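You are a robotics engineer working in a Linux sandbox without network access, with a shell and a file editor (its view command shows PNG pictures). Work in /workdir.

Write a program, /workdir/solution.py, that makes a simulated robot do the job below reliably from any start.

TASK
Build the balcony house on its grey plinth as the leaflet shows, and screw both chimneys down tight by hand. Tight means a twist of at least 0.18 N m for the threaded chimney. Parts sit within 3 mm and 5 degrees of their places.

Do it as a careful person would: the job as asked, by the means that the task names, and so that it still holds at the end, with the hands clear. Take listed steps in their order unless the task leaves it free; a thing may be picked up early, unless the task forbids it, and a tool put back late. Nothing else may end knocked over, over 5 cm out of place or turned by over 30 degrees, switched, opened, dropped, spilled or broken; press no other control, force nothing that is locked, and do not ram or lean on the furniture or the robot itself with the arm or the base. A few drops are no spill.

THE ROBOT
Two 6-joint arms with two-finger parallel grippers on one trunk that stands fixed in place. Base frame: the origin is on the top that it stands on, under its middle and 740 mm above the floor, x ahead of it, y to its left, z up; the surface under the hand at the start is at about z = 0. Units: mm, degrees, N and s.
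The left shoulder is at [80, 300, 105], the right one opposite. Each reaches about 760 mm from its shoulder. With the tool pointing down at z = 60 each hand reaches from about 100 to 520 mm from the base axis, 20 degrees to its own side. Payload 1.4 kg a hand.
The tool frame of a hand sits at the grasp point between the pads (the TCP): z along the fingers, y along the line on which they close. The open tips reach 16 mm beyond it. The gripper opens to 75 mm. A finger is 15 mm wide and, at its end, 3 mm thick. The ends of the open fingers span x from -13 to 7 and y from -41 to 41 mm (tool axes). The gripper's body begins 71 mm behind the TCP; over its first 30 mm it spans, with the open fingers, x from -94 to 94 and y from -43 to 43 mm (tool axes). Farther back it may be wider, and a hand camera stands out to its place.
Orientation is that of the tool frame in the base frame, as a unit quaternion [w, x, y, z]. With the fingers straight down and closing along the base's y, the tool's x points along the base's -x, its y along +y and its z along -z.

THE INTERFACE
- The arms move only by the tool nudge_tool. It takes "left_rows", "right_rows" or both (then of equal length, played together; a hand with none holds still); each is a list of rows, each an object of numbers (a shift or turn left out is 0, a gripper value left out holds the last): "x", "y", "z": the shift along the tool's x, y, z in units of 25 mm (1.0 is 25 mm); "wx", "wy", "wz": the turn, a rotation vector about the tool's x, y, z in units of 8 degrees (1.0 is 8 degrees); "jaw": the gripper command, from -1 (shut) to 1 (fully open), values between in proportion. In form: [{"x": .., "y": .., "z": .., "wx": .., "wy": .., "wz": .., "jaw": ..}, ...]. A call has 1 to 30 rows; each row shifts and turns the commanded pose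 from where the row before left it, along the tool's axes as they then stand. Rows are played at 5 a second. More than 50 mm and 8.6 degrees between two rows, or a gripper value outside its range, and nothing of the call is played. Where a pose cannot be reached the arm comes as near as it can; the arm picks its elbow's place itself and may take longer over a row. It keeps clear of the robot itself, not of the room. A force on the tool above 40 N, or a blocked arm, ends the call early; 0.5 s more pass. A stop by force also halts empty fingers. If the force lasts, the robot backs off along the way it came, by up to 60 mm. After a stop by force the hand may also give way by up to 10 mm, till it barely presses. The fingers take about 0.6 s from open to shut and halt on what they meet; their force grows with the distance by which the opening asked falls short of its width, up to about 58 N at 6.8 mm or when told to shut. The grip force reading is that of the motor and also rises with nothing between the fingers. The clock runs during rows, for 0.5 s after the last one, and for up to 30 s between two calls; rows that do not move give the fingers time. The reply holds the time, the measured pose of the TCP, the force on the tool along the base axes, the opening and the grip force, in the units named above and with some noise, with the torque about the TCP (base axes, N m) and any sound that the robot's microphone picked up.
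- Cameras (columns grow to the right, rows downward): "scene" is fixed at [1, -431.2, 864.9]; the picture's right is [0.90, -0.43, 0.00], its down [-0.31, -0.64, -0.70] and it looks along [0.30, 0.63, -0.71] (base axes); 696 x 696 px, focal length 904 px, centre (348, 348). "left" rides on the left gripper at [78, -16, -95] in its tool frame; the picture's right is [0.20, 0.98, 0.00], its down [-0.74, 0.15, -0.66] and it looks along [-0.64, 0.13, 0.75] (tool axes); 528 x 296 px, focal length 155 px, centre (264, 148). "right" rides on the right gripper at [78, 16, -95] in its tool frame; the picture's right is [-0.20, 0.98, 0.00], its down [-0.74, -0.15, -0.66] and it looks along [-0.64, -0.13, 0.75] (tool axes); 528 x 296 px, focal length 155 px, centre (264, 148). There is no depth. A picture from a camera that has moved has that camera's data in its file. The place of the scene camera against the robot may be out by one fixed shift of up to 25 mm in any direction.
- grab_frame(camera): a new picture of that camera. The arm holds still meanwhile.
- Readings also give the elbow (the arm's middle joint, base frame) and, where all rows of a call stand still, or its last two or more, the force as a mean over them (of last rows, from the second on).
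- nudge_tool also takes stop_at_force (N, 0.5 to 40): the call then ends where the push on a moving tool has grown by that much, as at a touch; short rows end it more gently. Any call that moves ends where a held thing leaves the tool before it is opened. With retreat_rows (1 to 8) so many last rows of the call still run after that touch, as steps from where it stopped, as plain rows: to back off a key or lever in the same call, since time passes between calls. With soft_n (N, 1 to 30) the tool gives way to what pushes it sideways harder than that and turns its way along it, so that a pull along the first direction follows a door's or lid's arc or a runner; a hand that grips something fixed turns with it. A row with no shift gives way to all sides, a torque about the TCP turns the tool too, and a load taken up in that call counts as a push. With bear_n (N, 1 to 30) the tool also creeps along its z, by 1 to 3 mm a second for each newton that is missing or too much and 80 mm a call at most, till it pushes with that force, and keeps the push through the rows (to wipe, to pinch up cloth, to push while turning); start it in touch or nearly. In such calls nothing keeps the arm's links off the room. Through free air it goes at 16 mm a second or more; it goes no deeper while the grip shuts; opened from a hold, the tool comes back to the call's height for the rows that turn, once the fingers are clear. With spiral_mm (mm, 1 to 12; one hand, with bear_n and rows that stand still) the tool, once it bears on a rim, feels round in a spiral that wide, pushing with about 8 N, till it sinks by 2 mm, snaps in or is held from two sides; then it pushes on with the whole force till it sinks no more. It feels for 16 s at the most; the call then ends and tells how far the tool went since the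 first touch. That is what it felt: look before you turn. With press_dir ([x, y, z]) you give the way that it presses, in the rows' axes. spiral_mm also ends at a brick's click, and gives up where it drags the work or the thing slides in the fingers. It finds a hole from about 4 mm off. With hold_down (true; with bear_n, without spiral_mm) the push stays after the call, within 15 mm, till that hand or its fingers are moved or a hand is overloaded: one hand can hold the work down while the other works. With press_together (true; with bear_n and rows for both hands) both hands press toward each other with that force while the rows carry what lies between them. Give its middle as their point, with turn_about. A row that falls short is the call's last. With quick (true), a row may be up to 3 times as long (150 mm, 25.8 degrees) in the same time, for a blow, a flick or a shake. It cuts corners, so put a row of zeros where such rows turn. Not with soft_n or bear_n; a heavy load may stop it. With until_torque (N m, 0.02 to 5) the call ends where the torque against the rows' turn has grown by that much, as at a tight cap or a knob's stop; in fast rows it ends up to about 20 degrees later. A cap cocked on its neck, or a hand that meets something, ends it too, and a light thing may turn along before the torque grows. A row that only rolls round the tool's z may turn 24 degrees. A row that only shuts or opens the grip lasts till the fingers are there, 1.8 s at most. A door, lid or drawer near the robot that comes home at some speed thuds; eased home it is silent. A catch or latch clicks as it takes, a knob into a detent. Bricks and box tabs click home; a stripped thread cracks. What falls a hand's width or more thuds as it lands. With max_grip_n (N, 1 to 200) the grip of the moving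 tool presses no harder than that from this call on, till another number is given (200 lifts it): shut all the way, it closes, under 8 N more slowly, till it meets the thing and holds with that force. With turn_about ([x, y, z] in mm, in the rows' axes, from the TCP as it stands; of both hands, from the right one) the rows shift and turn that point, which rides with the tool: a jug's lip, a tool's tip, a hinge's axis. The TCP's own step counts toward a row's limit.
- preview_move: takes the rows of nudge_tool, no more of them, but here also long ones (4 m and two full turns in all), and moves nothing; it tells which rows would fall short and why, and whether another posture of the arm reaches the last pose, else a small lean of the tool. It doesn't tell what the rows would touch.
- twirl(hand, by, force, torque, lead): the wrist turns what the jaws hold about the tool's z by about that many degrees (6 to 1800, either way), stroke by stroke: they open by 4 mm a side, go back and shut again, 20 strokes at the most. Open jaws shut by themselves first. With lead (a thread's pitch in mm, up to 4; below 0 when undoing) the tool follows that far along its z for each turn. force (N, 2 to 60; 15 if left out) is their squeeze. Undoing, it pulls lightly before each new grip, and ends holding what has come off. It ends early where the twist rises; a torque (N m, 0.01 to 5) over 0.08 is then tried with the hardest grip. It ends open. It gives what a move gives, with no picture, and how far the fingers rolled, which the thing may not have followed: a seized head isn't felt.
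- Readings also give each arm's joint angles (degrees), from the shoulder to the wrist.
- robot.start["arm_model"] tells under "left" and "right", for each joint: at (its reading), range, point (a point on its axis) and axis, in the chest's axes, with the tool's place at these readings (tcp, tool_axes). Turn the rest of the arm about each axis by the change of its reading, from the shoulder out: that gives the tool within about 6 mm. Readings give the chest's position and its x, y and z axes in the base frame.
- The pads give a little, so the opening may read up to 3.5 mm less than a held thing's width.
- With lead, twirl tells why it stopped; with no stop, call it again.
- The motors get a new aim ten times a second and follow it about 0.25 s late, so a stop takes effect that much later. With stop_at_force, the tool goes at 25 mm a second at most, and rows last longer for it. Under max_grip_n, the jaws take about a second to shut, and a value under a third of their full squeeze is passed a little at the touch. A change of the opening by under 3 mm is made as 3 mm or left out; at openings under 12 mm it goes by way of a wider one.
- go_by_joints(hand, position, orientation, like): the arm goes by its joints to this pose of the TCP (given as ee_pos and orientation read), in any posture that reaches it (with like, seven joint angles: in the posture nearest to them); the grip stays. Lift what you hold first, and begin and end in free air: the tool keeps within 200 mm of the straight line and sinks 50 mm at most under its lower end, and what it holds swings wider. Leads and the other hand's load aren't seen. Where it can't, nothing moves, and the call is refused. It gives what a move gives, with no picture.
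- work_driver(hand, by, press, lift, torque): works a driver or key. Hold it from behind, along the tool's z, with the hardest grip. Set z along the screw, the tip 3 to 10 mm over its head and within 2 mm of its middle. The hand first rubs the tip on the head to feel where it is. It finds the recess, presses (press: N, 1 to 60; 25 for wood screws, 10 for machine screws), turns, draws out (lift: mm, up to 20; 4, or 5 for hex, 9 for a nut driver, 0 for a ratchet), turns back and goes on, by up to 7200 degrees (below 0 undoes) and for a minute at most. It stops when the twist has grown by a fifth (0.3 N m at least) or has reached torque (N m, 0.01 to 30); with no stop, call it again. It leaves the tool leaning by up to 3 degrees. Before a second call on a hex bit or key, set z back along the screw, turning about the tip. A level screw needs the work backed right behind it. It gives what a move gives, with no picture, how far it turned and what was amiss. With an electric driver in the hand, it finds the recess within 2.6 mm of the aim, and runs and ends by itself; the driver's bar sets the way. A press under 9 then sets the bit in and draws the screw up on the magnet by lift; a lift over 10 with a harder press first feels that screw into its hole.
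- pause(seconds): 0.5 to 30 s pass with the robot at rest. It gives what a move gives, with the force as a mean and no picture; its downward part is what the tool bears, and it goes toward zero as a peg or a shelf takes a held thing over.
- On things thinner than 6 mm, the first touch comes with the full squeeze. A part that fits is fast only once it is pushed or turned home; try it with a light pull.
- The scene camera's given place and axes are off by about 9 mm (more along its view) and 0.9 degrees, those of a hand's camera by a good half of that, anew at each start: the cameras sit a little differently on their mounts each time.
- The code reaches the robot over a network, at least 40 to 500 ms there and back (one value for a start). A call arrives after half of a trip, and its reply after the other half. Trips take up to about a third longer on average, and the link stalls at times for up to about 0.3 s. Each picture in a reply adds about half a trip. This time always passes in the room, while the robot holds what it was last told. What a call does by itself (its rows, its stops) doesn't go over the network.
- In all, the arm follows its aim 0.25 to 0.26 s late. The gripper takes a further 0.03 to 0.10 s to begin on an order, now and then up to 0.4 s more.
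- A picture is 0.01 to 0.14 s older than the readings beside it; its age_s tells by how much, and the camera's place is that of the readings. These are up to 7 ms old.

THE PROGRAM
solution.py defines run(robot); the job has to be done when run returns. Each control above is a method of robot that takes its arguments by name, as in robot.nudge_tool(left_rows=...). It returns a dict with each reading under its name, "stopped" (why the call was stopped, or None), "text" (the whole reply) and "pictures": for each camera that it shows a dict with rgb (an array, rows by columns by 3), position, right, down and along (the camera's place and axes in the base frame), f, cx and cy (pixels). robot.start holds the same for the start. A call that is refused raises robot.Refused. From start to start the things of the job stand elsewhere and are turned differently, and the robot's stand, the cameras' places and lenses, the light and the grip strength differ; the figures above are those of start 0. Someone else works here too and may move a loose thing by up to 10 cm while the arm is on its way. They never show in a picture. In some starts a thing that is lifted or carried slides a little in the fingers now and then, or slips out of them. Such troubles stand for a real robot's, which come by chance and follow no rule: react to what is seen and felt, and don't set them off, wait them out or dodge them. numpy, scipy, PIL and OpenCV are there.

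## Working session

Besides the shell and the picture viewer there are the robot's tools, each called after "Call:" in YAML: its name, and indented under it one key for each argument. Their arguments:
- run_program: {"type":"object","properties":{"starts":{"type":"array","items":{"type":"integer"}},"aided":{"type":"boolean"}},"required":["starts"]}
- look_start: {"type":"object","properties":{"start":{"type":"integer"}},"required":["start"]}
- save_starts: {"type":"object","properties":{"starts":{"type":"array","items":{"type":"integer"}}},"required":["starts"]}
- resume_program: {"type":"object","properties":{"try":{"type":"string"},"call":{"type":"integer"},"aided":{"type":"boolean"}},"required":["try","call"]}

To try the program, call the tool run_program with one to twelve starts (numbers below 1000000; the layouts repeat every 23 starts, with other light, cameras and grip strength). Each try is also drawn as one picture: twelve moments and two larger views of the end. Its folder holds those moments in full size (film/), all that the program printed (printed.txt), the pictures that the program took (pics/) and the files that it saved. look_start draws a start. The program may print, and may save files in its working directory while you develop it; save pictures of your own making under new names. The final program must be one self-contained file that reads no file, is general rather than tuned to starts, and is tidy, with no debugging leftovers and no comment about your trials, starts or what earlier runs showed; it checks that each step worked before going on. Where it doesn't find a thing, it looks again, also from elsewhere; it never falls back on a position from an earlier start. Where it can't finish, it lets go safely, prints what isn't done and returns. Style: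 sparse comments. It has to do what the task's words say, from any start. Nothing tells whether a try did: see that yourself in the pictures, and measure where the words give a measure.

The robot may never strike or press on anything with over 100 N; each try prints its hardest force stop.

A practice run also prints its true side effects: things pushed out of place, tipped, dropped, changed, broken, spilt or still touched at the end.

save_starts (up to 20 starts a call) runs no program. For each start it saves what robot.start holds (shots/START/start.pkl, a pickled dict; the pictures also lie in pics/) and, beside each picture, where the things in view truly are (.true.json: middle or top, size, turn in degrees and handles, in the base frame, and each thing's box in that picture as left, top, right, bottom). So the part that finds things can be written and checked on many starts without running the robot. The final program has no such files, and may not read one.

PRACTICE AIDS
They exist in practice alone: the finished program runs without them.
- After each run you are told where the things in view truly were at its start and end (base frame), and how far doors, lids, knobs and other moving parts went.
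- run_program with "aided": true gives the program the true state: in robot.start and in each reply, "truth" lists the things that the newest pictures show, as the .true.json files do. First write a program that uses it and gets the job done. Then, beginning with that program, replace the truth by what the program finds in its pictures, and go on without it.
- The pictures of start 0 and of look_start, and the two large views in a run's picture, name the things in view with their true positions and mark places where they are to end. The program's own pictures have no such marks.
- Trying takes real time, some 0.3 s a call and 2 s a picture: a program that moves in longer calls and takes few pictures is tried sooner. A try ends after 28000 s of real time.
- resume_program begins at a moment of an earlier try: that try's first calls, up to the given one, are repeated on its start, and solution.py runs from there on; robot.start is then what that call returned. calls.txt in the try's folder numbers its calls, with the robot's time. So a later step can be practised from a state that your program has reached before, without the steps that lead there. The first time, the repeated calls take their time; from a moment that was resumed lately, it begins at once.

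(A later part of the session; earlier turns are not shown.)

Call:
run_program:
  starts: [94,95,96,97,98,99,100,101,102,103,104,108]

```text
start 94: the program ran to its end; ended at 1418 s after 943 calls; force stops 0; side effects: none; picture: runs/028_start94/film.png
truly, at the start (base frame, mm): house plinth middle [363.0, 122.0, 106.0], turned -91.0 degrees; ground storey middle [254.0, 496.0, 35.0], turned -111.0 degrees; balcony floor middle [210.0, 302.0, 9.0], turned 161.0 degrees; upper storey middle [617.0, 406.0, 36.0], turned -43.0 degrees; tiled roof middle [409.0, 497.0, 18.0], turned -71.0 degrees; house door middle [430.0, -105.0, 38.0], turned -90.0 degrees; balcony shutter middle [430.0, -47.0, 38.0], turned -90.0 degrees; balcony shutter middle [430.0, -163.0, 38.0], turned -90.0 degrees; baluster middle [510.0, 141.0, 20.0], turned 120.0 degrees; baluster middle [378.0, 294.0, 20.0], turned 1.0 degrees; baluster middle [379.0, 11.0, 20.0], turned 159.0 degrees; baluster middle [318.0, 11.0, 20.0], turned -10.0 degrees; handrail middle [467.0, 245.0, 6.0], turned -98.0 degrees; threaded chimney middle [216.0, 85.0, 15.0], turned -97.0 degrees; bus roof middle [380.0, -305.0, 13.0], turned 0.0 degrees; bus bumper middle [407.0, -386.0, 7.0], turned -90.0 degrees
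truly, at the end (base frame, mm): house plinth middle [380.0, 144.0, 106.0], turned -71.0 degrees; ground storey middle [406.0, 153.0, 55.0], turned -70.0 degrees; balcony floor middle [385.0, 146.0, 99.0], turned -71.0 degrees; upper storey middle [407.0, 153.0, 133.0], turned -71.0 degrees; tiled roof middle [407.0, 153.0, 187.0], turned 109.0 degrees; house door middle [392.0, 147.0, 57.0], turned -71.0 degrees; balcony shutter middle [383.0, 177.0, 133.0], turned -71.0 degrees; balcony shutter middle [403.0, 121.0, 133.0], turned -71.0 degrees; baluster middle [367.0, 84.0, 118.0], turned 132.0 degrees; baluster middle [332.0, 186.0, 118.0], turned -168.0 degrees; baluster middle [356.0, 118.0, 118.0], turned 157.0 degrees; baluster middle [344.0, 151.0, 118.0], turned -2.0 degrees; handrail middle [350.0, 134.0, 135.0], turned 109.0 degrees; threaded chimney middle [392.0, 196.0, 220.0], turned -112.0 degrees; bus chassis middle [215.0, -580.0, 19.0], turned -90.0 degrees; wheel set middle [317.0, -388.0, 20.0], turned -90.0 degrees
Setback: the chimney is not where it was
The house is built and both chimneys are tight.

start 95: the program ran to its end; ended at 1031 s after 743 calls; force stops 0; side effects: none; picture: runs/028_start95/film.png
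truly, at the start (base frame, mm): house plinth middle [365.0, -190.0, 106.0], turned 2.0 degrees; ground storey middle [171.0, 199.0, 35.0], turned 72.0 degrees; balcony floor middle [268.0, 33.0, 9.0], turned 18.0 degrees; upper storey middle [479.0, 11.0, 36.0], turned -97.0 degrees; tiled roof middle [373.0, 252.0, 18.0], turned -73.0 degrees; house door middle [430.0, -405.0, 38.0], turned -90.0 degrees; balcony shutter middle [430.0, -347.0, 38.0], turned -90.0 degrees; balcony shutter middle [430.0, -463.0, 38.0], turned -90.0 degrees; baluster middle [299.0, -288.0, 20.0], turned -50.0 degrees; baluster middle [314.0, -343.0, 20.0], turned 97.0 degrees; baluster middle [509.0, -256.0, 20.0], turned 107.0 degrees; handrail middle [418.0, -13.0, 6.0], turned -90.0 degrees; threaded chimney middle [170.0, -194.0, 15.0], turned -61.0 degrees; threaded chimney middle [221.0, -168.0, 15.0], turned -138.0 degrees; lacquer tin middle [490.0, 345.0, 31.0], turned -90.0 degrees; lacquer tin middle [590.0, 330.0, 31.0], turned -90.0 degrees
truly, at the end (base frame, mm): house plinth middle [380.0, -181.0, 106.0], turned -17.0 degrees; ground storey middle [389.0, -155.0, 55.0], turned -17.0 degrees; balcony floor middle [382.0, -177.0, 99.0], turned -17.0 degrees; upper storey middle [388.0, -155.0, 133.0], turned -17.0 degrees; tiled roof middle [388.0, -155.0, 187.0], turned 163.0 degrees; balcony shutter middle [354.0, -161.0, 133.0], turned -18.0 degrees; balcony shutter middle [413.0, -179.0, 133.0], turned -17.0 degrees; baluster middle [319.0, -197.0, 118.0], turned -119.0 degrees; baluster middle [353.0, -207.0, 118.0], turned -38.0 degrees; handrail middle [371.0, -213.0, 135.0], turned 163.0 degrees; threaded chimney middle [431.0, -168.0, 220.0], turned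 -24.0 degrees; threaded chimney middle [345.0, -141.0, 220.0], turned -107.0 degrees; bus bonnet middle [222.0, -605.0, 14.0], turned -90.0 degrees; wheel set middle [225.0, -688.0, 20.0], turned -90.0 degrees; wheel set middle [317.0, -688.0, 20.0], turned -90.0 degrees; bus roof middle [380.0, -605.0, 13.0], turned 0.0 degrees
The house is built and both chimneys are tight.

start 96: the program ran to its end; ended at 1309 s after 886 calls; force stops 0; side effects: none; picture: runs/028_start96/film.png
truly, at the start (base frame, mm): house plinth middle [412.0, -196.0, 106.0], turned -105.0 degrees; ground storey middle [182.0, 181.0, 35.0], turned 90.0 degrees; balcony floor middle [296.0, 1.0, 9.0], turned -93.0 degrees; upper storey middle [470.0, 23.0, 36.0], turned -88.0 degrees; tiled roof middle [364.0, 216.0, 18.0], turned -112.0 degrees; house door middle [430.0, -405.0, 38.0], turned -90.0 degrees; balcony shutter middle [430.0, -347.0, 38.0], turned -90.0 degrees; balcony shutter middle [430.0, -463.0, 38.0], turned -90.0 degrees; baluster middle [277.0, -355.0, 20.0], turned 152.0 degrees; baluster middle [258.0, -182.0, 20.0], turned 43.0 degrees; baluster middle [319.0, -390.0, 6.0], turned -90.0 degrees; baluster middle [228.0, -251.0, 20.0], turned 45.0 degrees; handrail middle [416.0, 24.0, 6.0], turned 88.0 degrees; threaded chimney middle [161.0, -108.0, 15.0], turned 101.0 degrees; threaded chimney middle [218.0, -349.0, 15.0], turned -124.0 degrees; lacquer tin middle [490.0, 345.0, 31.0], turned -90.0 degrees
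truly, at the end (base frame, mm): house plinth middle [378.0, -187.0, 106.0], turned -124.0 degrees; ground storey middle [401.0, -202.0, 55.0], turned -124.0 degrees; balcony floor middle [382.0, -190.0, 99.0], turned -124.0 degrees; upper storey middle [401.0, -202.0, 133.0], turned -124.0 degrees; tiled roof middle [400.0, -202.0, 187.0], turned -124.0 degrees; house door middle [389.0, -193.0, 57.0], turned -124.0 degrees; balcony shutter middle [404.0, -169.0, 133.0], turned -124.0 degrees; balcony shutter middle [372.0, -218.0, 133.0], turned -124.0 degrees; baluster middle [341.0, -184.0, 118.0], turned 50.0 degrees; baluster middle [381.0, -125.0, 118.0], turned 46.0 degrees; baluster middle [321.0, -213.0, 118.0], turned 12.0 degrees; baluster middle [360.0, -154.0, 118.0], turned 105.0 degrees; handrail middle [351.0, -168.0, 135.0], turned 56.0 degrees; threaded chimney middle [426.0, -165.0, 220.0], turned -27.0 degrees; threaded chimney middle [376.0, -239.0, 220.0], turned -80.0 degrees; bus bonnet middle [222.0, -605.0, 14.0], turned -90.0 degrees
Setback: a part has been moved
Setback: a part has been moved
Setback: the right arm fell short of its aim
The house is built and both chimneys are tight.

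start 97: the program ran to its end; ended at 1370 s after 869 calls; force stops 0; side effects: none; picture: runs/028_start97/film.png
truly, at the start (base frame, mm): house plinth middle [399.0, 206.0, 106.0], turned -90.0 degrees; ground storey middle [177.0, 405.0, 35.0], turned 67.0 degrees; balcony floor middle [348.0, 408.0, 9.0], turned 168.0 degrees; upper storey middle [291.0, 575.0, 36.0], turned 108.0 degrees; tiled roof middle [400.0, 605.0, 18.0], turned -90.0 degrees; house door middle [430.0, -5.0, 38.0], turned -90.0 degrees; balcony shutter middle [430.0, 53.0, 38.0], turned -90.0 degrees; balcony shutter middle [430.0, -63.0, 38.0], turned -90.0 degrees; baluster middle [478.0, 345.0, 20.0], turned -97.0 degrees; baluster middle [485.0, 85.0, 20.0], turned 100.0 degrees; baluster middle [251.0, 52.0, 20.0], turned 115.0 degrees; baluster middle [268.0, 171.0, 20.0], turned 40.0 degrees; handrail middle [504.0, 606.0, 6.0], turned -92.0 degrees; threaded chimney middle [181.0, 117.0, 15.0], turned 76.0 degrees; threaded chimney middle [292.0, 95.0, 15.0], turned 17.0 degrees; bus bumper middle [407.0, -286.0, 7.0], turned -90.0 degrees
truly, at the end (base frame, mm): house plinth middle [405.0, 212.0, 106.0], turned -56.0 degrees; ground storey middle [428.0, 227.0, 55.0], turned -56.0 degrees; balcony floor middle [409.0, 214.0, 99.0], turned -56.0 degrees; upper storey middle [428.0, 228.0, 133.0], turned -56.0 degrees; tiled roof middle [429.0, 228.0, 187.0], turned 124.0 degrees; house door middle [415.0, 218.0, 57.0], turned -56.0 degrees; balcony shutter middle [399.0, 243.0, 133.0], turned -56.0 degrees; balcony shutter middle [432.0, 194.0, 133.0], turned -56.0 degrees; baluster middle [408.0, 149.0, 118.0], turned -131.0 degrees;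 baluster middle [367.0, 209.0, 118.0], turned 49.0 degrees; baluster middle [387.0, 179.0, 118.0], turned 135.0 degrees; baluster middle [348.0, 238.0, 118.0], turned 59.0 degrees; handrail middle [377.0, 193.0, 135.0], turned 124.0 degrees; threaded chimney middle [453.0, 191.0, 220.0], turned 160.0 degrees; threaded chimney middle [403.0, 265.0, 220.0], turned 79.0 degrees
The house is built and both chimneys are tight.

start 98: the program ran to its end; ended at 1333 s after 920 calls; force stops 0; side effects: none; picture: runs/028_start98/film.png
truly, at the start (base frame, mm): house plinth middle [408.0, 184.0, 106.0], turned -88.0 degrees; ground storey middle [156.0, 621.0, 35.0], turned -44.0 degrees; balcony floor middle [297.0, 469.0, 9.0], turned -96.0 degrees; upper storey middle [487.0, 542.0, 36.0], turned -100.0 degrees; tiled roof middle [343.0, 670.0, 18.0], turned 114.0 degrees; house door middle [430.0, -5.0, 38.0], turned -90.0 degrees; balcony shutter middle [430.0, 53.0, 38.0], turned -90.0 degrees; balcony shutter middle [430.0, -63.0, 38.0], turned -90.0 degrees; baluster middle [172.0, 196.0, 20.0], turned -152.0 degrees; baluster middle [204.0, 169.0, 20.0], turned -171.0 degrees; baluster middle [508.0, 54.0, 20.0], turned -107.0 degrees; baluster middle [502.0, 111.0, 20.0], turned -91.0 degrees; handrail middle [473.0, 361.0, 6.0], turned -69.0 degrees; threaded chimney middle [257.0, 317.0, 15.0], turned -136.0 degrees; threaded chimney middle [313.0, 99.0, 15.0], turned -3.0 degrees; bus bumper middle [407.0, -286.0, 7.0], turned -90.0 degrees
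truly, at the end (base frame, mm): house plinth middle [398.0, 190.0, 106.0], turned -57.0 degrees; ground storey middle [421.0, 206.0, 55.0], turned -57.0 degrees; balcony floor middle [402.0, 193.0, 99.0], turned -57.0 degrees; upper storey middle [422.0, 204.0, 133.0], turned -58.0 degrees; tiled roof middle [422.0, 206.0, 187.0], turned -57.0 degrees; house door middle [408.0, 197.0, 57.0], turned -57.0 degrees; balcony shutter middle [393.0, 221.0, 133.0], turned -58.0 degrees; balcony shutter middle [425.0, 171.0, 133.0], turned -57.0 degrees; baluster middle [400.0, 127.0, 118.0], turned 169.0 degrees; baluster middle [341.0, 218.0, 118.0], turned 89.0 degrees; baluster middle [381.0, 157.0, 118.0], turned -141.0 degrees; baluster middle [360.0, 188.0, 118.0], turned -91.0 degrees; handrail middle [371.0, 173.0, 135.0], turned -57.0 degrees; threaded chimney middle [397.0, 243.0, 220.0], turned 119.0 degrees; threaded chimney middle [446.0, 168.0, 220.0], turned -63.0 degrees
Setback: the floor slipped out of the fingers
The house is built and both chimneys are tight.

start 99: the program ran to its end; ended at 1690 s after 969 calls; force stops 0; side effects: none; picture: runs/028_start99/film.png
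truly, at the start (base frame, mm): house plinth middle [378.0, -181.0, 106.0], turned 27.0 degrees; ground storey middle [237.0, 196.0, 35.0], turned 60.0 degrees; balcony floor middle [318.0, 7.0, 9.0], turned -90.0 degrees; upper storey middle [497.0, 75.0, 36.0], turned -177.0 degrees; tiled roof middle [379.0, 269.0, 18.0], turned 86.0 degrees; house door middle [430.0, -405.0, 38.0], turned -90.0 degrees; balcony shutter middle [430.0, -347.0, 38.0], turned -90.0 degrees; balcony shutter middle [430.0, -463.0, 38.0], turned -90.0 degrees; baluster middle [481.0, -514.0, 20.0], turned -62.0 degrees; baluster middle [225.0, -283.0, 20.0], turned -136.0 degrees; baluster middle [473.0, -359.0, 20.0], turned -126.0 degrees; baluster middle [556.0, -498.0, 20.0], turned 82.0 degrees; threaded chimney middle [239.0, -149.0, 15.0], turned -106.0 degrees; threaded chimney middle [284.0, -338.0, 15.0], turned -21.0 degrees; lacquer tin middle [490.0, 345.0, 31.0], turned -90.0 degrees; leaflet middle [611.0, -237.0, 133.0], turned -94.0 degrees
truly, at the end (base frame, mm): house plinth middle [384.0, -187.0, 106.0], turned -15.0 degrees; ground storey middle [392.0, -160.0, 55.0], turned -15.0 degrees; balcony floor middle [386.0, -182.0, 99.0], turned -15.0 degrees; upper storey middle [391.0, -160.0, 133.0], turned -15.0 degrees; tiled roof middle [391.0, -160.0, 187.0], turned -16.0 degrees; house door middle [388.0, -175.0, 57.0], turned -15.0 degrees; balcony shutter middle [359.0, -167.0, 133.0], turned -16.0 degrees; balcony shutter middle [416.0, -182.0, 133.0], turned -15.0 degrees; baluster middle [394.0, -222.0, 118.0], turned 85.0 degrees; baluster middle [324.0, -204.0, 118.0], turned 161.0 degrees; baluster middle [359.0, -214.0, 118.0], turned -117.0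 degrees; handrail middle [376.0, -218.0, 135.0], turned 165.0 degrees; threaded chimney middle [348.0, -148.0, 220.0], turned -95.0 degrees; threaded chimney middle [435.0, -172.0, 220.0], turned -64.0 degrees; bus bonnet middle [222.0, -605.0, 14.0], turned -90.0 degrees; wheel set middle [225.0, -688.0, 20.0], turned -90.0 degrees
Setback: the baluster slipped out of the fingers
The house is built and both chimneys are tight.

start 100: the program ran to its end; ended at 3233 s after 1720 calls; force stops 0; side effects: none; picture: runs/028_start100/film.png
truly, at the start (base frame, mm): house plinth middle [412.0, 193.0, 106.0], turned -103.0 degrees; ground storey middle [275.0, 684.0, 35.0], turned 70.0 degrees; balcony floor middle [193.0, 438.0, 9.0], turned 67.0 degrees; upper storey middle [433.0, 419.0, 36.0], turned -94.0 degrees; tiled roof middle [546.0, 519.0, 18.0], turned -101.0 degrees; house door middle [430.0, -5.0, 38.0], turned -90.0 degrees; balcony shutter middle [430.0, 53.0, 38.0], turned -90.0 degrees; balcony shutter middle [430.0, -63.0, 38.0], turned -90.0 degrees; baluster middle [306.0, -124.0, 20.0], turned -75.0 degrees; baluster middle [292.0, 190.0, 20.0], turned 43.0 degrees; baluster middle [294.0, 90.0, 20.0], turned -150.0 degrees; baluster middle [241.0, 30.0, 20.0], turned -111.0 degrees; handrail middle [211.0, 207.0, 6.0], turned 77.0 degrees; threaded chimney middle [137.0, 309.0, 15.0], turned 75.0 degrees; threaded chimney middle [282.0, 145.0, 15.0], turned 173.0 degrees; bus bumper middle [407.0, -286.0, 7.0], turned -90.0 degrees
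truly, at the end (base frame, mm): house plinth middle [408.0, 209.0, 106.0], turned -55.0 degrees; ground storey middle [431.0, 226.0, 55.0], turned -55.0 degrees; balcony floor middle [413.0, 211.0, 99.0], turned -55.0 degrees; upper storey middle [432.0, 224.0, 133.0], turned -56.0 degrees; tiled roof middle [432.0, 224.0, 187.0], turned 125.0 degrees; house door middle [418.0, 217.0, 57.0], turned -55.0 degrees; balcony shutter middle [403.0, 240.0, 133.0], turned -56.0 degrees; balcony shutter middle [436.0, 191.0, 133.0], turned -55.0 degrees; baluster middle [413.0, 146.0, 118.0], turned -55.0 degrees; baluster middle [352.0, 235.0, 118.0], turned 5.0 degrees; baluster middle [372.0, 206.0, 118.0], turned -131.0 degrees; baluster middle [393.0, 175.0, 118.0], turned 73.0 degrees; handrail middle [382.0, 190.0, 135.0], turned 125.0 degrees; threaded chimney middle [117.0, 313.0, 15.0], turned 65.0 degrees; threaded chimney middle [405.0, 262.0, 220.0], turned 132.0 degrees; lacquer tin middle [490.0, 745.0, 31.0], turned -90.0 degrees
Setback: the roof is not where it was
Setback: the chimney lay where it could not be gripped
Setback: the left arm fell short of its aim
Setback: the chimney lay where it could not be gripped
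Setback: the left arm fell short of its aim
Setback: the chimney lay where it could not be gripped
Setback: the chimney lay where it could not be gripped
Setback: the chimney lay where it could not be gripped
Setback: the chimney lay where it could not be gripped
Setback: the chimney is not to be found
Setback: the chimney is not to be found
Setback: cannot unpack non-iterable int object
Setback: the chimney lay where it could not be gripped
Setback: the chimney is not to be found
Not done: chimney not fitted

start 101: the program ran to its end; ended at 1035 s after 787 calls; force stops 0; side effects: none; picture: runs/028_start101/film.png
truly, at the start (base frame, mm): house plinth middle [432.0, 205.0, 106.0], turned 175.0 degrees; ground storey middle [178.0, 442.0, 35.0], turned 101.0 degrees; balcony floor middle [300.0, 446.0, 9.0], turned -93.0 degrees; upper storey middle [463.0, 364.0, 36.0], turned -99.0 degrees; tiled roof middle [479.0, 576.0, 18.0], turned -89.0 degrees; house door middle [430.0, -5.0, 38.0], turned -90.0 degrees; balcony shutter middle [430.0, 53.0, 38.0], turned -90.0 degrees; balcony shutter middle [430.0, -63.0, 38.0], turned -90.0 degrees; baluster middle [411.0, -122.0, 20.0], turned -103.0 degrees; baluster middle [307.0, 32.0, 20.0], turned -19.0 degrees; baluster middle [233.0, 18.0, 20.0], turned 158.0 degrees; baluster middle [173.0, 172.0, 20.0], turned -125.0 degrees; handrail middle [385.0, 389.0, 6.0], turned -90.0 degrees; threaded chimney middle [146.0, 224.0, 15.0], turned 81.0 degrees; threaded chimney middle [222.0, 132.0, 15.0], turned -35.0 degrees; bus bumper middle [407.0, -286.0, 7.0], turned -90.0 degrees
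truly, at the end (base frame, mm): house plinth middle [383.0, 181.0, 106.0], turned -165.0 degrees; ground storey middle [392.0, 153.0, 55.0], turned -165.0 degrees; balcony floor middle [384.0, 174.0, 99.0], turned -165.0 degrees; upper storey middle [391.0, 154.0, 133.0], turned -165.0 degrees; tiled roof middle [391.0, 154.0, 187.0], turned -164.0 degrees; house door middle [387.0, 168.0, 57.0], turned -165.0 degrees; balcony shutter middle [415.0, 176.0, 133.0], turned -165.0 degrees; balcony shutter middle [357.0, 161.0, 133.0], turned -165.0 degrees; baluster middle [323.0, 196.0, 118.0], turned -41.0 degrees; baluster middle [427.0, 225.0, 118.0], turned -121.0 degrees; baluster middle [358.0, 205.0, 118.0], turned 61.0 degrees; baluster middle [392.0, 215.0, 118.0], turned 120.0 degrees; handrail middle [375.0, 210.0, 135.0], turned -165.0 degrees; threaded chimney middle [348.0, 142.0, 220.0], turned 147.0 degrees; threaded chimney middle [434.0, 166.0, 220.0], turned -72.0 degrees; wheel set middle [225.0, -288.0, 20.0], turned -90.0 degrees
The house is built and both chimneys are tight.

start 102: the program ran to its end; ended at 1175 s after 815 calls; force stops 0; side effects: none; picture: runs/028_start102/film.png
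truly, at the start (base frame, mm): house plinth middle [433.0, 87.0, 106.0], turned -79.0 degrees; ground storey middle [215.0, 427.0, 35.0], turned 139.0 degrees; balcony floor middle [244.0, 265.0, 9.0], turned 29.0 degrees; upper storey middle [456.0, 315.0, 36.0], turned -31.0 degrees; tiled roof middle [397.0, 534.0, 18.0], turned -3.0 degrees; house door middle [430.0, -105.0, 38.0], turned -90.0 degrees; balcony shutter middle [430.0, -47.0, 38.0], turned -90.0 degrees; balcony shutter middle [430.0, -163.0, 38.0], turned -90.0 degrees; baluster middle [509.0, -34.0, 20.0], turned 157.0 degrees; baluster middle [209.0, 56.0, 20.0], turned 54.0 degrees; baluster middle [174.0, 61.0, 20.0], turned 11.0 degrees; baluster middle [504.0, -79.0, 20.0], turned 1.0 degrees; handrail middle [492.0, 428.0, 6.0], turned 155.0 degrees; threaded chimney middle [243.0, 124.0, 15.0], turned 44.0 degrees; threaded chimney middle [289.0, 71.0, 15.0], turned 106.0 degrees; bus roof middle [380.0, -305.0, 13.0], turned 0.0 degrees
truly, at the end (base frame, mm): house plinth middle [374.0, 145.0, 106.0], turned -62.0 degrees; ground storey middle [399.0, 158.0, 55.0], turned -62.0 degrees; balcony floor middle [378.0, 148.0, 99.0], turned -62.0 degrees; upper storey middle [399.0, 158.0, 133.0], turned -62.0 degrees; tiled roof middle [399.0, 158.0, 187.0], turned -62.0 degrees; house door middle [386.0, 151.0, 57.0], turned -62.0 degrees; balcony shutter middle [371.0, 178.0, 133.0], turned -62.0 degrees; balcony shutter middle [399.0, 124.0, 133.0], turned -62.0 degrees; baluster middle [354.0, 114.0, 118.0], turned 132.0 degrees; baluster middle [320.0, 178.0, 118.0], turned -131.0 degrees; baluster middle [337.0, 147.0, 118.0], turned -177.0 degrees; baluster middle [371.0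, 83.0, 118.0], turned -12.0 degrees; handrail middle [346.0, 131.0, 135.0], turned 118.0 degrees; threaded chimney middle [378.0, 198.0, 220.0], turned -15.0 degrees; threaded chimney middle [419.0, 118.0, 220.0], turned 72.0 degrees; bus chassis middle [215.0, -580.0, 19.0], turned -90.0 degrees
The house is built and both chimneys are tight.

start 103: the program ran to its end; ended at 1051 s after 852 calls; force stops 0; side effects: none; picture: runs/028_start103/film.png
truly, at the start (base frame, mm): house plinth middle [395.0, 221.0, 106.0], turned -94.0 degrees; ground storey middle [298.0, 590.0, 35.0], turned -19.0 degrees; balcony floor middle [213.0, 417.0, 9.0], turned -128.0 degrees; upper storey middle [454.0, 362.0, 36.0], turned 6.0 degrees; tiled roof middle [526.0, 562.0, 18.0], turned -157.0 degrees; house door middle [430.0, -5.0, 38.0], turned -90.0 degrees; balcony shutter middle [430.0, 53.0, 38.0], turned -90.0 degrees; balcony shutter middle [430.0, -63.0, 38.0], turned -90.0 degrees; baluster middle [532.0, -83.0, 20.0], turned -13.0 degrees; baluster middle [511.0, 153.0, 20.0], turned -146.0 degrees; baluster middle [392.0, 103.0, 20.0], turned 26.0 degrees; baluster middle [314.0, 84.0, 20.0], turned 88.0 degrees; handrail middle [228.0, 129.0, 6.0], turned 96.0 degrees; threaded chimney middle [295.0, 269.0, 15.0], turned 133.0 degrees; threaded chimney middle [290.0, 185.0, 15.0], turned -165.0 degrees; bus bumper middle [407.0, -286.0, 7.0], turned -90.0 degrees
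truly, at the end (base frame, mm): house plinth middle [435.0, 234.0, 106.0], turned -151.0 degrees; ground storey middle [448.0, 210.0, 55.0], turned -151.0 degrees; balcony floor middle [438.0, 229.0, 99.0], turned -151.0 degrees; upper storey middle [449.0, 211.0, 133.0], turned -151.0 degrees; tiled roof middle [449.0, 211.0, 187.0], turned -151.0 degrees; house door middle [441.0, 224.0, 57.0], turned -151.0 degrees; balcony shutter middle [468.0, 238.0, 133.0], turned -151.0 degrees; balcony shutter middle [416.0, 210.0, 133.0], turned -151.0 degrees; baluster middle [372.0, 236.0, 118.0], turned 49.0 degrees; baluster middle [467.0, 288.0, 118.0], turned -159.0 degrees; baluster middle [435.0, 270.0, 118.0], turned 47.0 degrees; baluster middle [404.0, 253.0, 118.0], turned 146.0 degrees; handrail middle [420.0, 262.0, 135.0], turned -151.0 degrees; threaded chimney middle [488.0, 231.0, 220.0], turned 159.0 degrees; threaded chimney middle [409.0, 188.0, 220.0], turned 117.0 degrees
The house is built and both chimneys are tight.

start 104: the program ran to its end; ended at 1233 s after 929 calls; force stops 0; side effects: none; picture: runs/028_start104/film.png
truly, at the start (base frame, mm): house plinth middle [373.0, -220.0, 106.0], turned -88.0 degrees; ground storey middle [566.0, 175.0, 35.0], turned 128.0 degrees; balcony floor middle [271.0, -16.0, 9.0], turned -161.0 degrees; upper storey middle [491.0, -31.0, 36.0], turned -84.0 degrees; tiled roof middle [290.0, 248.0, 18.0], turned -166.0 degrees; house door middle [430.0, -405.0, 38.0], turned -90.0 degrees; balcony shutter middle [430.0, -347.0, 38.0], turned -90.0 degrees; balcony shutter middle [430.0, -463.0, 38.0], turned -90.0 degrees; baluster middle [492.0, -286.0, 20.0], turned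 61.0 degrees; baluster middle [508.0, -249.0, 20.0], turned -81.0 degrees; baluster middle [247.0, -154.0, 20.0], turned 119.0 degrees; handrail middle [398.0, -39.0, 6.0], turned -94.0 degrees; threaded chimney middle [242.0, -235.0, 15.0], turned 30.0 degrees; threaded chimney middle [232.0, -363.0, 15.0], turned -90.0 degrees; lacquer tin middle [490.0, 345.0, 31.0], turned -90.0 degrees; lacquer tin middle [590.0, 330.0, 31.0], turned -90.0 degrees
truly, at the end (base frame, mm): house plinth middle [384.0, -198.0, 106.0], turned -125.0 degrees; ground storey middle [407.0, -214.0, 55.0], turned -126.0 degrees; balcony floor middle [389.0, -201.0, 99.0], turned -125.0 degrees; upper storey middle [406.0, -213.0, 133.0], turned -125.0 degrees; tiled roof middle [406.0, -213.0, 187.0], turned 55.0 degrees; house door middle [395.0, -204.0, 57.0], turned -126.0 degrees; balcony shutter middle [411.0, -180.0, 133.0], turned -125.0 degrees; balcony shutter middle [377.0, -229.0, 133.0], turned -125.0 degrees; baluster middle [348.0, -193.0, 118.0], turned 60.0 degrees; baluster middle [327.0, -224.0, 118.0], turned -9.0 degrees; baluster middle [370.0, -164.0, 118.0], turned -97.0 degrees; baluster middle [390.0, -135.0, 118.0], turned 112.0 degrees; handrail middle [358.0, -179.0, 135.0], turned -126.0 degrees; threaded chimney middle [433.0, -177.0, 220.0], turned 50.0 degrees; threaded chimney middle [381.0, -251.0, 220.0], turned -40.0 degrees; bus bonnet middle [222.0, -605.0, 14.0], turned -90.0 degrees
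The house is built and both chimneys are tight.

start 108: the program ran to its end; ended at 1079 s after 833 calls; force stops 0; side effects: none; picture: runs/028_start108/film.png
truly, at the start (base frame, mm): house plinth middle [423.0, -189.0, 106.0], turned 11.0 degrees; ground storey middle [250.0, 163.0, 35.0], turned 5.0 degrees; balcony floor middle [195.0, 9.0, 9.0], turned -62.0 degrees; upper storey middle [581.0, 168.0, 36.0], turned -96.0 degrees; tiled roof middle [256.0, 286.0, 18.0], turned 6.0 degrees; house door middle [430.0, -405.0, 38.0], turned -90.0 degrees; balcony shutter middle [430.0, -347.0, 38.0], turned -90.0 degrees; balcony shutter middle [430.0, -463.0, 38.0], turned -90.0 degrees; baluster middle [504.0, -323.0, 20.0], turned 152.0 degrees; baluster middle [310.0, -303.0, 20.0], turned 42.0 degrees; baluster middle [278.0, -139.0, 20.0], turned 172.0 degrees; baluster middle [496.0, -470.0, 20.0], turned 22.0 degrees; handrail middle [233.0, -208.0, 6.0], turned 171.0 degrees; threaded chimney middle [206.0, -141.0, 15.0], turned -26.0 degrees; threaded chimney middle [163.0, -286.0, 15.0], turned 88.0 degrees; lacquer tin middle [490.0, 345.0, 31.0], turned -90.0 degrees
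truly, at the end (base frame, mm): house plinth middle [424.0, -193.0, 106.0], turned -18.0 degrees; ground storey middle [433.0, -167.0, 55.0], turned -18.0 degrees; balcony floor middle [425.0, -188.0, 99.0], turned -18.0 degrees; upper storey middle [433.0, -167.0, 133.0], turned -18.0 degrees; tiled roof middle [432.0, -167.0, 187.0], turned 162.0 degrees; baluster middle [363.0, -208.0, 118.0], turned 52.0 degrees; handrail middle [414.0, -224.0, 135.0], turned 162.0 degrees; threaded chimney middle [390.0, -153.0, 220.0], turned -16.0 degrees; threaded chimney middle [476.0, -181.0, 220.0], turned 25.0 degrees; bus bonnet middle [222.0, -605.0, 14.0], turned -90.0 degrees; wheel set middle [225.0, -688.0, 20.0], turned -90.0 degrees; wheel set middle [317.0, -688.0, 20.0], turned -90.0 degrees; bus roof middle [380.0, -605.0, 13.0], turned 0.0 degrees; bus bumper middle [407.0, -686.0, 7.0], turned -90.0 degrees; bus chassis middle [215.0, -880.0, 19.0], turned -90.0 degrees
The house is built and both chimneys are tight.
```

```bash
cd /workdir; for d in 023_start77 019_start31 018_start8 020_start54; do grep -A6 "LEG chimney" runs/$d/log.txt 2>/dev/null | grep "LEG\|shut\|HEARD\|SETB" | cut -c1-150; done; grep -n ", .* = .*(.*)" src/find.py | head -40
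```

```text
[522 681s cpu61] LEG chimney left final pinch [ 0.  0. 20.] lean 42.0 [ 0.   13.54  0.    0.  ]
[532 693s cpu61] shut 23.1 24.2 [0.49 0.06 1.41]
[679 938s cpu73] LEG chimney left [233.72 -52.64] pinch [ 0.  0. 20.] lean 14.0 [ 6.   63.86  4.    0.  ]
[687 950s cpu73] shut 22.8 24.2 [-0.77  0.34 -1.52]
[698 965s cpu73] LEG chimney left final pinch [ 0.  0. 20.] lean 42.0 [ 0.   13.49  0.    0.  ]
[713 982s cpu73] shut 23.1 24.2 [-1.22 -0.7  -0.32]
[512 783s cpu59] LEG chimney left final pinch [ 0.  0. 20.] lean 42.0 [ 0.   13.54  0.    0.  ]
[520 799s cpu59] shut 23.1 24.2 [-0.49 -0.35 -2.23]
[654 1046s cpu65] LEG chimney left [388.29 432.03] pinch [ 0.  0. 20.] lean 14.0 [ 6. 64.  4.  0.]
[664 1063s cpu65] shut 22.9 24.2 [-0.9   0.23  0.53]
[675 1079s cpu66] LEG chimney left final pinch [ 0.  0. 20.] lean 42.0 [ 0.   13.53  0.    0.  ]
[686 1095s cpu66] shut 23.1 24.2 [ 0.22  0.36 -0.29]
[561 757s cpu109] LEG chimney left final pinch [ 0.  0. 20.] lean 42.0 [ 0.   13.55  0.    0.  ]
[571 770s cpu110] shut 22.9 24.2 [-0.27 -0.6   1.61]
[748 1011s cpu120] LEG chimney right [222.3  90.6] pinch [ 0.  0. 20.] lean 42.0 [ 1.   29.02  0.    0.  ]
[751 1027s cpu120] HEARD right hand out of reach, approached as far as the arm can: row 16 (row 16: the arm would meet the other arm; short by 17.0 mm
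[751 1027s cpu120] SETBACK the right arm was stopped on its way
[763 1053s cpu132] SETBACK the house is not to be seen in its place
[769 1075s cpu139] LEG chimney right [301.   100.56] pinch [ 0.  0. 20.] lean 49.0 [ 1.   30.41  0.    0.  ]
[773 1101s cpu139] HEARD right hand out of reach, approached as far as the arm can: row 16 (row 16: the arm would meet the other arm; short by 20.0 mm
[773 1101s cpu139] SETBACK the right arm was stopped on its way
[775 1103s cpu139] HEARD left hand out of reach, approached as far as the arm can: row 2 (row 2: the arm would meet the other arm; short by 8.0 mm and
[777 1104s cpu139] HEARD right hand out of reach, approached as far as the arm can: row 1 (row 1: the arm would meet the other arm; short by 9.0 mm an
[785 1129s cpu143] LEG chimney right [260.39 113.66] pinch [ 0.  0. 20.] lean 49.0 [ 1.   30.05  0.    0.  ]
[788 1149s cpu143] HEARD right hand out of reach, approached as far as the arm can: row 17 (row 17: the arm would meet the other arm; short by 13.0 mm
[788 1149s cpu143] SETBACK the right arm was stopped on its way
[800 1175s cpu147] LEG chimney right [309.76 111.83] pinch [ 0.  0. 20.] lean 49.0 [ 1.   30.73  0.    0.  ]
[803 1194s cpu147] HEARD right hand out of reach, approached as far as the arm can: row 16 (row 16: the arm would meet the other arm; short by 14.0 mm
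[803 1194s cpu147] SETBACK the right arm was stopped on its way
[814 1216s cpu150] LEG chimney right [278.03 -32.11] pinch [ 0.  0. 20.] lean 49.0 [ 1.   30.21  0.    0.  ]
[817 1236s cpu150] HEARD right hand out of reach, approached as far as the arm can: row 16 (row 16: the arm would meet the other arm; short by 14.0 mm
[817 1236s cpu150] SETBACK the right arm was stopped on its way
[828 1258s cpu153] LEG chimney right [272.63 116.15] pinch [ 0.  0. 20.] lean 49.0 [ 1.   31.38  0.    0.  ]
[831 1275s cpu153] HEARD right hand out of reach, approached as far as the arm can: row 16 (row 16: the arm would meet the other arm; short by 23.0 mm
[831 1275s cpu153] SETBACK the right arm was stopped on its way
[833 1277s cpu153] HEARD left hand out of reach, approached as far as the arm can: row 1 (row 1: the arm would meet the other arm; short by 4.0 mm and
[835 1279s cpu153] HEARD right hand out of reach, approached as far as the arm can: row 1 (row 1: the arm would meet the other arm; short by 8.0 mm an
[843 1301s cpu155] LEG chimney right [285.81 -26.68] pinch [ 0.  0. 20.] lean 42.0 [ 1.  31.8  0.   0. ]
[846 1321s cpu156] HEARD right hand out of reach, approached as far as the arm can: row 17 (row 17: the arm would meet the other arm; short by 16.0 mm
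[846 1321s cpu156] SETBACK the right arm was stopped on its way
[858 1348s cpu158] LEG chimney right [263.71  83.54] pinch [ 0.  0. 20.] lean 49.0 [ 1.   30.62  0.    0.  ]
[861 1366s cpu158] HEARD right hand out of reach, approached as far as the arm can: row 16 (row 16: the arm would meet the other arm; short by 15.0 mm
[861 1366s cpu158] SETBACK the right arm was stopped on its way
[873 1391s cpu161] LEG chimney right [279.47 -60.4 ] pinch [ 0.  0. 20.] lean 42.0 [ 1.   29.32  0.    0.  ]
[876 1411s cpu161] HEARD right hand out of reach, approached as far as the arm can: row 16 (row 16: the arm would meet the other arm; short by 15.0 mm
[876 1411s cpu161] SETBACK the right arm was stopped on its way
[887 1434s cpu166] LEG chimney right [164.34 -19.54] pinch [ 0.  0. 20.] lean 49.0 [ 1.   30.18  0.    0.  ]
[890 1456s cpu167] HEARD right hand out of reach, approached as far as the arm can: row 16 (row 16: the arm would meet the other arm; short by 10.0 mm
[890 1456s cpu167] SETBACK the right arm was stopped on its way
[902 1482s cpu170] LEG chimney right [293.73  62.69] pinch [ 0.  0. 20.] lean 49.0 [ 1.  31.3  0.   0. ]
[906 1504s cpu170] HEARD right hand out of reach, approached as far as the arm can: row 16 (row 16: the arm would meet the other arm; short by 11.0 mm
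[906 1504s cpu170] SETBACK the right arm was stopped on its way
[918 1534s cpu174] LEG chimney right [252.84 -76.37] pinch [ 0.  0. 20.] lean 42.0 [ 2.   35.26  0.    0.  ]
[921 1554s cpu174] HEARD right hand out of reach, approached as far as the arm can: row 16 (row 16: the arm would meet the other arm; short by 9.0 mm 
[921 1554s cpu174] SETBACK the right arm was stopped on its way
[927 1560s cpu174] HEARD left hand out of reach, approached as far as the arm can: row 4 (row 4: joint 4 at its end (1 is at the shoulder); short by 9
65:        T, ups = self.world, (rests(self.name)[:, None] @ twins(self.name))[..., 2, :3].reshape(-1, 3)
93:    paint, step, height = shape.paint[0], max(3.0, shape.radius / 16), 16 if name == "plinth" else shape.middle[2]
104:    i, j = np.nonzero((peak == cv2.dilate(peak, np.ones((int(2 * size) * 2 + 1,) * 2))) & (peak > 0.08))
111:        peaks, spots = (np.array([s[k] for s in seen]) for k in (0, 1))
121:    shape, view, base = SHAPES[name], matcher.view, RACK_FLOOR * (name in PANELS)
124:    starts, swivel = raised(rz(np.arange(0, 360 / SYMMETRY.get(name, 1), 22.5)), base), 7
128:        starts, swivel = shift(spot + offsets) @ FACING_ROBOT, 2.5
140:    edges, amount = agreement(outlines, part)
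184:    first, second = (sorted(rated, key=lambda r: -r[0]) * 2)[:2]
218:                matcher, some = Matcher(view, shape.paint[0]), list(dict.fromkeys([view] + best_views(views, spot, 5)))
220:                merit, part = max(rated, key=lambda r: r[0], default=(0, None))
222:                    merit, part = best_reading(part, some, known, slack)
247:    part, k = Part(name, shift(300 * UP)), np.arange(140)
249:    picture, rows = dict(rgb=np.zeros((200, 200, 3)), f=2200 / part.shape.radius ** 0.5, cx=100, cy=100), []
261:        self.view, self.name, self.scale = view, name, view.f / norm(point - view.eye)
263:        depth, hit = (cv2.resize(np.float32(a).reshape(uv.shape[:2]), view.size, interpolation=cv2.INTER_NEAREST)
267:        self.area, self.depth = sum(areas), depth
277:        view, blur, out = self.view, max(1.0, blur * self.scale), []
279:        directions, drawings = sketches(self.name)
285:            x, within = (c[:, :2] / np.maximum(c[:, 2:], 1) for c in (p, inner))
286:            uv, within = (c.swapaxes(1, 2) * np.float32(view.f) + np.float32(view.centre) for c in (x, within))
287:            du, dv = (t[:, :2] - x * t[:, 2:]).swapaxes(0, 1)
288:            found, length = lookup(field, uv), du * du + dv * dv + 1e-6
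301:    grid, above = lattice(span, span, [0])[:, :, 0] + point * (1, 1, 0), point + 9000 * UP
306:        paint, shown = sum(clue.votes(grid + (relief + height)[..., None] * UP) for clue in clues)
320:        i, j = np.rint((p - grid[0, 0])[:, :2].T / cell).astype(int).clip(0, len(span) - 1)
327:    shape, clues = SHAPES[name], [Clues(view, name, point, known) for view in views]
330:        edges, paint, shown = sum(clue.scores(poses.reshape(-1, 4, 4), blur, count) for clue in clues)
333:    poses, size = scatter(name, point, clues, known, duds), 1.5 + shape.radius / 9
336:        poses, blur = poses[np.argsort(-scores)[:keep]], share * size
340:        poses, scores = poses[np.arange(keep), scores.argmax(1)], scores.max(1)
345:            merit, part = best_reading(part, near, known)
```

```bash
cd /workdir && sed -n '/^def rate/,$p' src/find.py
```

```text
def rate(part, outlines, views, others, benefit=0.15):
    """Tells from 0 to 1 how well a part suits the pictures; None if they hardly show it."""
    edges, amount = agreement(outlines, part)
    if amount < 3 + part.shape.radius / 5:
        return None
    colour = colour_agreement(views, part, [k for k in others if k is not part])
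    part.dbg = edges, colour, amount  # DEV
    return edges * min(1.0, benefit + colour)


def judge(part, views, known, slack=1.0):
    others = [k for k in known if k is not part]
    part.loosen(6, 6, *((6, 6) if part.base is None else (0.25 * slack ** 2, 0.15 * slack)))
    merit = rate(part, align(views, [part], [part], others), views, others)
    return 0.0 if merit is None or any(part.depth_in(k) > 3.5 for k in others) else merit


def best_views(views, point, count, rim=3):
    views = [v for v in views if v.within(v.project(point), rim)
             and cast(v.eye, unit([point - v.eye]), v.robot_bodies)[0][0] > norm(point - v.eye)]
    return sorted(views, key=lambda v: norm(point - v.eye) / v.f)[:count]


def lacking(name, known):
    return STOCK[name] - sum(part.name == name for part in known)


def least_merit(name):
    return 0.3 if name == "leaflet" else 0.5


def best_reading(part, views, others, slack=1.0):
    """Tries a part as its lookalike and turned round; gives the merit and the best of them."""
    names = next((group for group in LOOKALIKES if part.name in group), [part.name])
    turns = [np.eye(4), rx(180)][:1 + part.upset]
    if part.name == "handrail":  # alike on both sides, and nearly so one hole along
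        turns = [turns[-1 if part.world[2, 2] < 0 else 0] @ shift((x, 0, 0)) for x in (0, -PEG_PITCH, PEG_PITCH)]
    if part.name not in (*SYMMETRY, "leaflet"):
        turns += [T @ rz(180) for T in turns]
    middle, rated = part.shape.middle, []
    for name, half_turn in itertools.product(names, turns):
        option = Part(name, part.world @ shift(middle) @ half_turn @ shift(-middle), part.base)
        merit = judge(option, views, others, slack)
        amount = sum(Outline(view, option, others).weight.sum() for view in views) if len(turns) > 1 else 1
        rated.append((merit * amount ** 0.5, merit, option))
    log("reading", part.name, [np.round(r[:2], 2) for r in rated], level=2)  # DEV
    first, second = (sorted(rated, key=lambda r: -r[0]) * 2)[:2]
    close = first is not second and second[0] > 0.75 * first[0]
    upset = close and second[0] > first[0] * math.exp(0.15 * paint_lead(views, first[2], second[2], others))
    return (second if upset else first)[1:]


def one_hole_along(part, views, known):
    """Whether this is the handrail, and the pictures show it a hole's distance from where it is thought to be."""
    if part.name != "handrail":
        return False
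    others = [k for k in known if k is not part]
    shifted = [Part(part.name, part.world @ shift((k * PEG_PITCH, 0, 0))) for k in BOTH]
    log("one hole", [round(paint_lead(views, option, part, others), 2) for option in shifted])  # DEV
    return any(paint_lead(views, option, part, others) > 0.4 for option in shifted)


def at_rest(merit, part, views, others):
    """Takes a part as lying flat on the table or standing in its rack, if that suits the pictures as well."""
    for base in (RACK_FLOOR, 0.0) if part.name in PANELS and part.world[2, 2] > 0.9 else (0.0,):
        flat = Part(part.name, part.level(base), base)
        gap = part.off(flat.T)
        if gap < 2 or gap < 9 and judge(flat, views, others) > 0.92 * merit:
            return flat
    return part


def hunt(names, views, known, slack=1.0):
    """Adds to the known parts the upright ones of these kinds that one view shows and others bear out."""
    seen = {name: [] for name in names if lacking(name, known)}
    for view, name in itertools.product(views, seen):
        seen[name] += sightings(view, name, known)
    for name, shape in ((name, SHAPES[name]) for name in seen):
        for group in itertools.islice(gathered(seen[name], 8 + shape.radius / 2), lacking(name, known) + 3):
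            for spot, view in group[:2 * bool(lacking(name, known))]:
                matcher, some = Matcher(view, shape.paint[0]), list(dict.fromkeys([view] + best_views(views, spot, 5)))
                rated = [(judge(part, some[:3], known, slack), part) for part in guesses(matcher, name, spot, known)]
                merit, part = max(rated, key=lambda r: r[0], default=(0, None))
                if merit > 0.6 * least_merit(name):
                    merit, part = best_reading(part, some, known, slack)
                log("hunt", name, spot, len(group), merit, level=2)  # DEV
                if merit > least_merit(name) and lacking(part.name, known):
                    known.append(part)
                    break


def review(known, views):
    """Takes the best reading of each part, and drops what the views don't bear out."""
    rated = [best_reading(part, best_views(views, part.middle, 7), [k for k in known if k is not part])
             for part in known]
    known.clear()
    for merit, part in sorted(rated, key=lambda r: -r[0]):
        if merit > 0.8 * least_merit(part.name) and lacking(part.name, known):
            known.append(part)


# ---------------------------------------------------------------- finding a fallen part, however it lies

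SKETCH_POINTS = 72


@functools.cache
def sketches(name):
    """A part's edges as seen from all round: the directions, and for each the points, tangents, weights and inner sides."""
    part, k = Part(name, shift(300 * UP)), np.arange(140)
    cameras = shift(part.middle) @ rz(137.5 * k) @ ry(np.degrees(np.arccos(1 - (k + 0.5) / 70))) @ shift(-330 * UP)
    picture, rows = dict(rgb=np.zeros((200, 200, 3)), f=2200 / part.shape.radius ** 0.5, cx=100, cy=100), []
    for camera in cameras:
        o = Outline(View(picture, Node(camera)), part)
        some = np.resize(np.argsort(-o.weight * RANDOM.uniform(0.3, 1, len(o.weight))), SKETCH_POINTS)
        rows.append(np.c_[o.points, o.along, o.weight, o.inward][some].T)
    return -cameras[:, :3, 2], np.float32(rows)


class Clues:
    """What one picture shows of a missing part round a point: edges, and paint that nothing known explains."""

    def __init__(self, view, name, point, known):
        self.view, self.name, self.scale = view, name, view.f / norm(point - view.eye)
        uv = lattice(*(np.arange(1.5, n, 3) for n in view.size)).swapaxes(0, 1)
        depth, hit = (cv2.resize(np.float32(a).reshape(uv.shape[:2]), view.size, interpolation=cv2.INTER_NEAREST)
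                      for a in cast(view.eye, view.rays(uv.reshape(-1, 2)), [*known, *view.robot_bodies])[:2])
        areas = [view.paint_maps[paint] / np.float32(255) * cv2.erode(np.float32(~np.isin(hit, (paint, ROBOT, PAPER))), None)
                 for paint in dict.fromkeys(SHAPES[name].paint) if paint != DARK]
        self.area, self.depth = sum(areas), depth
        self.field = cv2.merge([view.grain, *(cv2.Sobel(areas[0], -1, *d, scale=0.4) for d in ((1, 0), (0, 1)))])

    def votes(self, points):
        uv = self.view.project(points)
        shown = self.view.within(uv) & (norm(points - self.view.eye) < lookup(self.depth, uv, cv2.INTER_NEAREST) + 5)
        return np.array([lookup(self.area, uv) * shown, shown])

    def scores(self, poses, blur, count):
        """For each pose, the sums of edges met, of paint met and of edges in sight."""
        view, blur, out = self.view, max(1.0, blur * self.scale), []
        field = cv2.GaussianBlur(self.field, (0, 0), blur) * blur
        directions, drawings = sketches(self.name)
        middle = np.float32(SHAPES[self.name].middle)[:, None]
        for C in np.array_split(np.float32(inv(view.node.world) @ poses), len(poses) // 1500 + 1):
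            drawing = drawings[((inv(C)[:, :3, 3] - middle.T) @ directions.T).argmax(1), :, :count]
            p, t = C[:, :3, :3] @ drawing[:, :3] + C[:, :3, 3:], C[:, :3, :3] @ drawing[:, 3:6]
            inner = 0.65 * p + 0.35 * (C[:, :3, :3] @ middle + C[:, :3, 3:])
            x, within = (c[:, :2] / np.maximum(c[:, 2:], 1) for c in (p, inner))
            uv, within = (c.swapaxes(1, 2) * np.float32(view.f) + np.float32(view.centre) for c in (x, within))
            du, dv = (t[:, :2] - x * t[:, 2:]).swapaxes(0, 1)
            found, length = lookup(field, uv), du * du + dv * dv + 1e-6
            edges = ((found[..., 0] * (dv * dv - du * du) - 2 * found[..., 1] * du * dv) / length
                     + (found[..., 3] * du - found[..., 2] * dv) * drawing[:, 7] / np.sqrt(length))
            shown = view.within(uv) & (np.sqrt((p * p).sum(1)) < lookup(self.depth, uv, cv2.INTER_NEAREST) + 5)
            weight = drawing[:, 6] * shown / drawing[:, 6].sum(1, keepdims=True)
            out.append([(weight * value).sum(1) for value in (edges, lookup(self.area, within), 1)])
        return np.concatenate(out, 1)


def scatter(name, point, clues, known, duds, count=30000):
    """Random poses lying on whatever is under them, most of them where the pictures show stray paint."""
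    shape, cell = SHAPES[name], 4.0
    span = np.arange(-280, 281, cell)
    grid, above = lattice(span, span, [0])[:, :, 0] + point * (1, 1, 0), point + 9000 * UP
    rays = unit(grid - above)
    relief = (above[2] + rays[..., 2] * cast(above, rays.reshape(-1, 3), known)[0].reshape(len(span), -1)).clip(0)
    odds = 0
    for height in {round(h / 8) * 8 for h in apply_all(rests(name), shape.middle[None])[:, 0, 2]}:
        paint, shown = sum(clue.votes(grid + (relief + height)[..., None] * UP) for clue in clues)
        odds = np.maximum(odds, paint / (shown + 1))
    odds = odds * (abs(grid[..., :2] - (310, 0)) < (370, 850)).all(2)
    for dud in duds:
        odds = odds * (norm(grid - dud * (1, 1, 0)) > 10 + shape.radius / 2)
    odds = (odds ** 3 * np.exp(-(norm(grid - point) / 200) ** 2)).ravel() + 1e-9
    spots = grid.reshape(-1, 3)[RANDOM.choice(len(odds), count, p=odds / odds.sum())]
    spots += RANDOM.normal(size=(count, 3)) * (1, 1, 0) * (2 + shape.radius / 8)
    tilts = RANDOM.normal(size=(count, 3)) * RANDOM.choice((0, 0, 0, 10, 25, 70), (count, 1))
    poses = rz(RANDOM.uniform(0, 360, count)) @ RANDOM.choice(rests(name), count) @ turned_about(shape.middle, tilts)
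    poses = on_table(name, shift(spots - apply_all(poses, shape.middle[None])[:, 0]) @ poses)
    lift = np.zeros(count)
    for corner in sketches(name)[1][::3, :3, 0]:
        p = poses[:, :3, :3] @ corner + poses[:, :3, 3]
        i, j = np.rint((p - grid[0, 0])[:, :2].T / cell).astype(int).clip(0, len(span) - 1)
        lift = np.maximum(lift, relief[i, j] - p[:, 2])
    return raised(poses, lift * (np.arange(count) % 4 > 0))


def locate(name, point, views, known, duds=(), guess=None):
    """The pose round a point that suits all the pictures best: its merit and the part."""
    shape, clues = SHAPES[name], [Clues(view, name, point, known) for view in views]

    def score(poses, blur, count):
        edges, paint, shown = sum(clue.scores(poses.reshape(-1, 4, 4), blur, count) for clue in clues)
        return (edges / (shown + 1) * (0.25 + paint / (shown + 0.5))).reshape(poses.shape[:-2])

    poses, size = scatter(name, point, clues, known, duds), 1.5 + shape.radius / 9
    scores = score(poses, size, 30)
    for keep, tries, share in ((250, 24, 1), (120, 30, 0.85), (60, 50, 0.7), (30, 70, 0.5), (16, 90, 0.35), (10, 120, 0.25)):
        poses, blur = poses[np.argsort(-scores)[:keep]], share * size
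        steps = RANDOM.normal(size=(2, keep, tries, 3)) * np.linspace(0, blur, tries)[:, None]
        poses = shift(steps[0]) @ poses[:, None] @ turned_about(shape.middle, steps[1] * 85 / shape.radius)
        scores = score(poses, blur, SKETCH_POINTS)
        poses, scores = poses[np.arange(keep), scores.argmax(1)], scores.max(1)
    rated = []
    for part in [Part(name, T, None) for T in poses[np.argsort(-scores)]] + [guess] * bool(guess):
        if part is guess or len(rated) < 3 and all(norm(part.middle - other.middle) > 4 for _, other in rated):
            near = best_views(views, part.middle, 7)
            merit, part = best_reading(part, near, known)
            rated.append((float(merit * min(1, len(near) / 3 + 0.1)), part))
    log("locate", name, np.sort(scores)[::-3], [(round(m, 2), p.middle.round()) for m, p in rated], level=2)  # DEV
    return max(rated, key=lambda r: r[0])
def log(*a, level=1): pass  # DEV
def snap(*a): pass  # DEV
def record(*a): pass  # DEV
```

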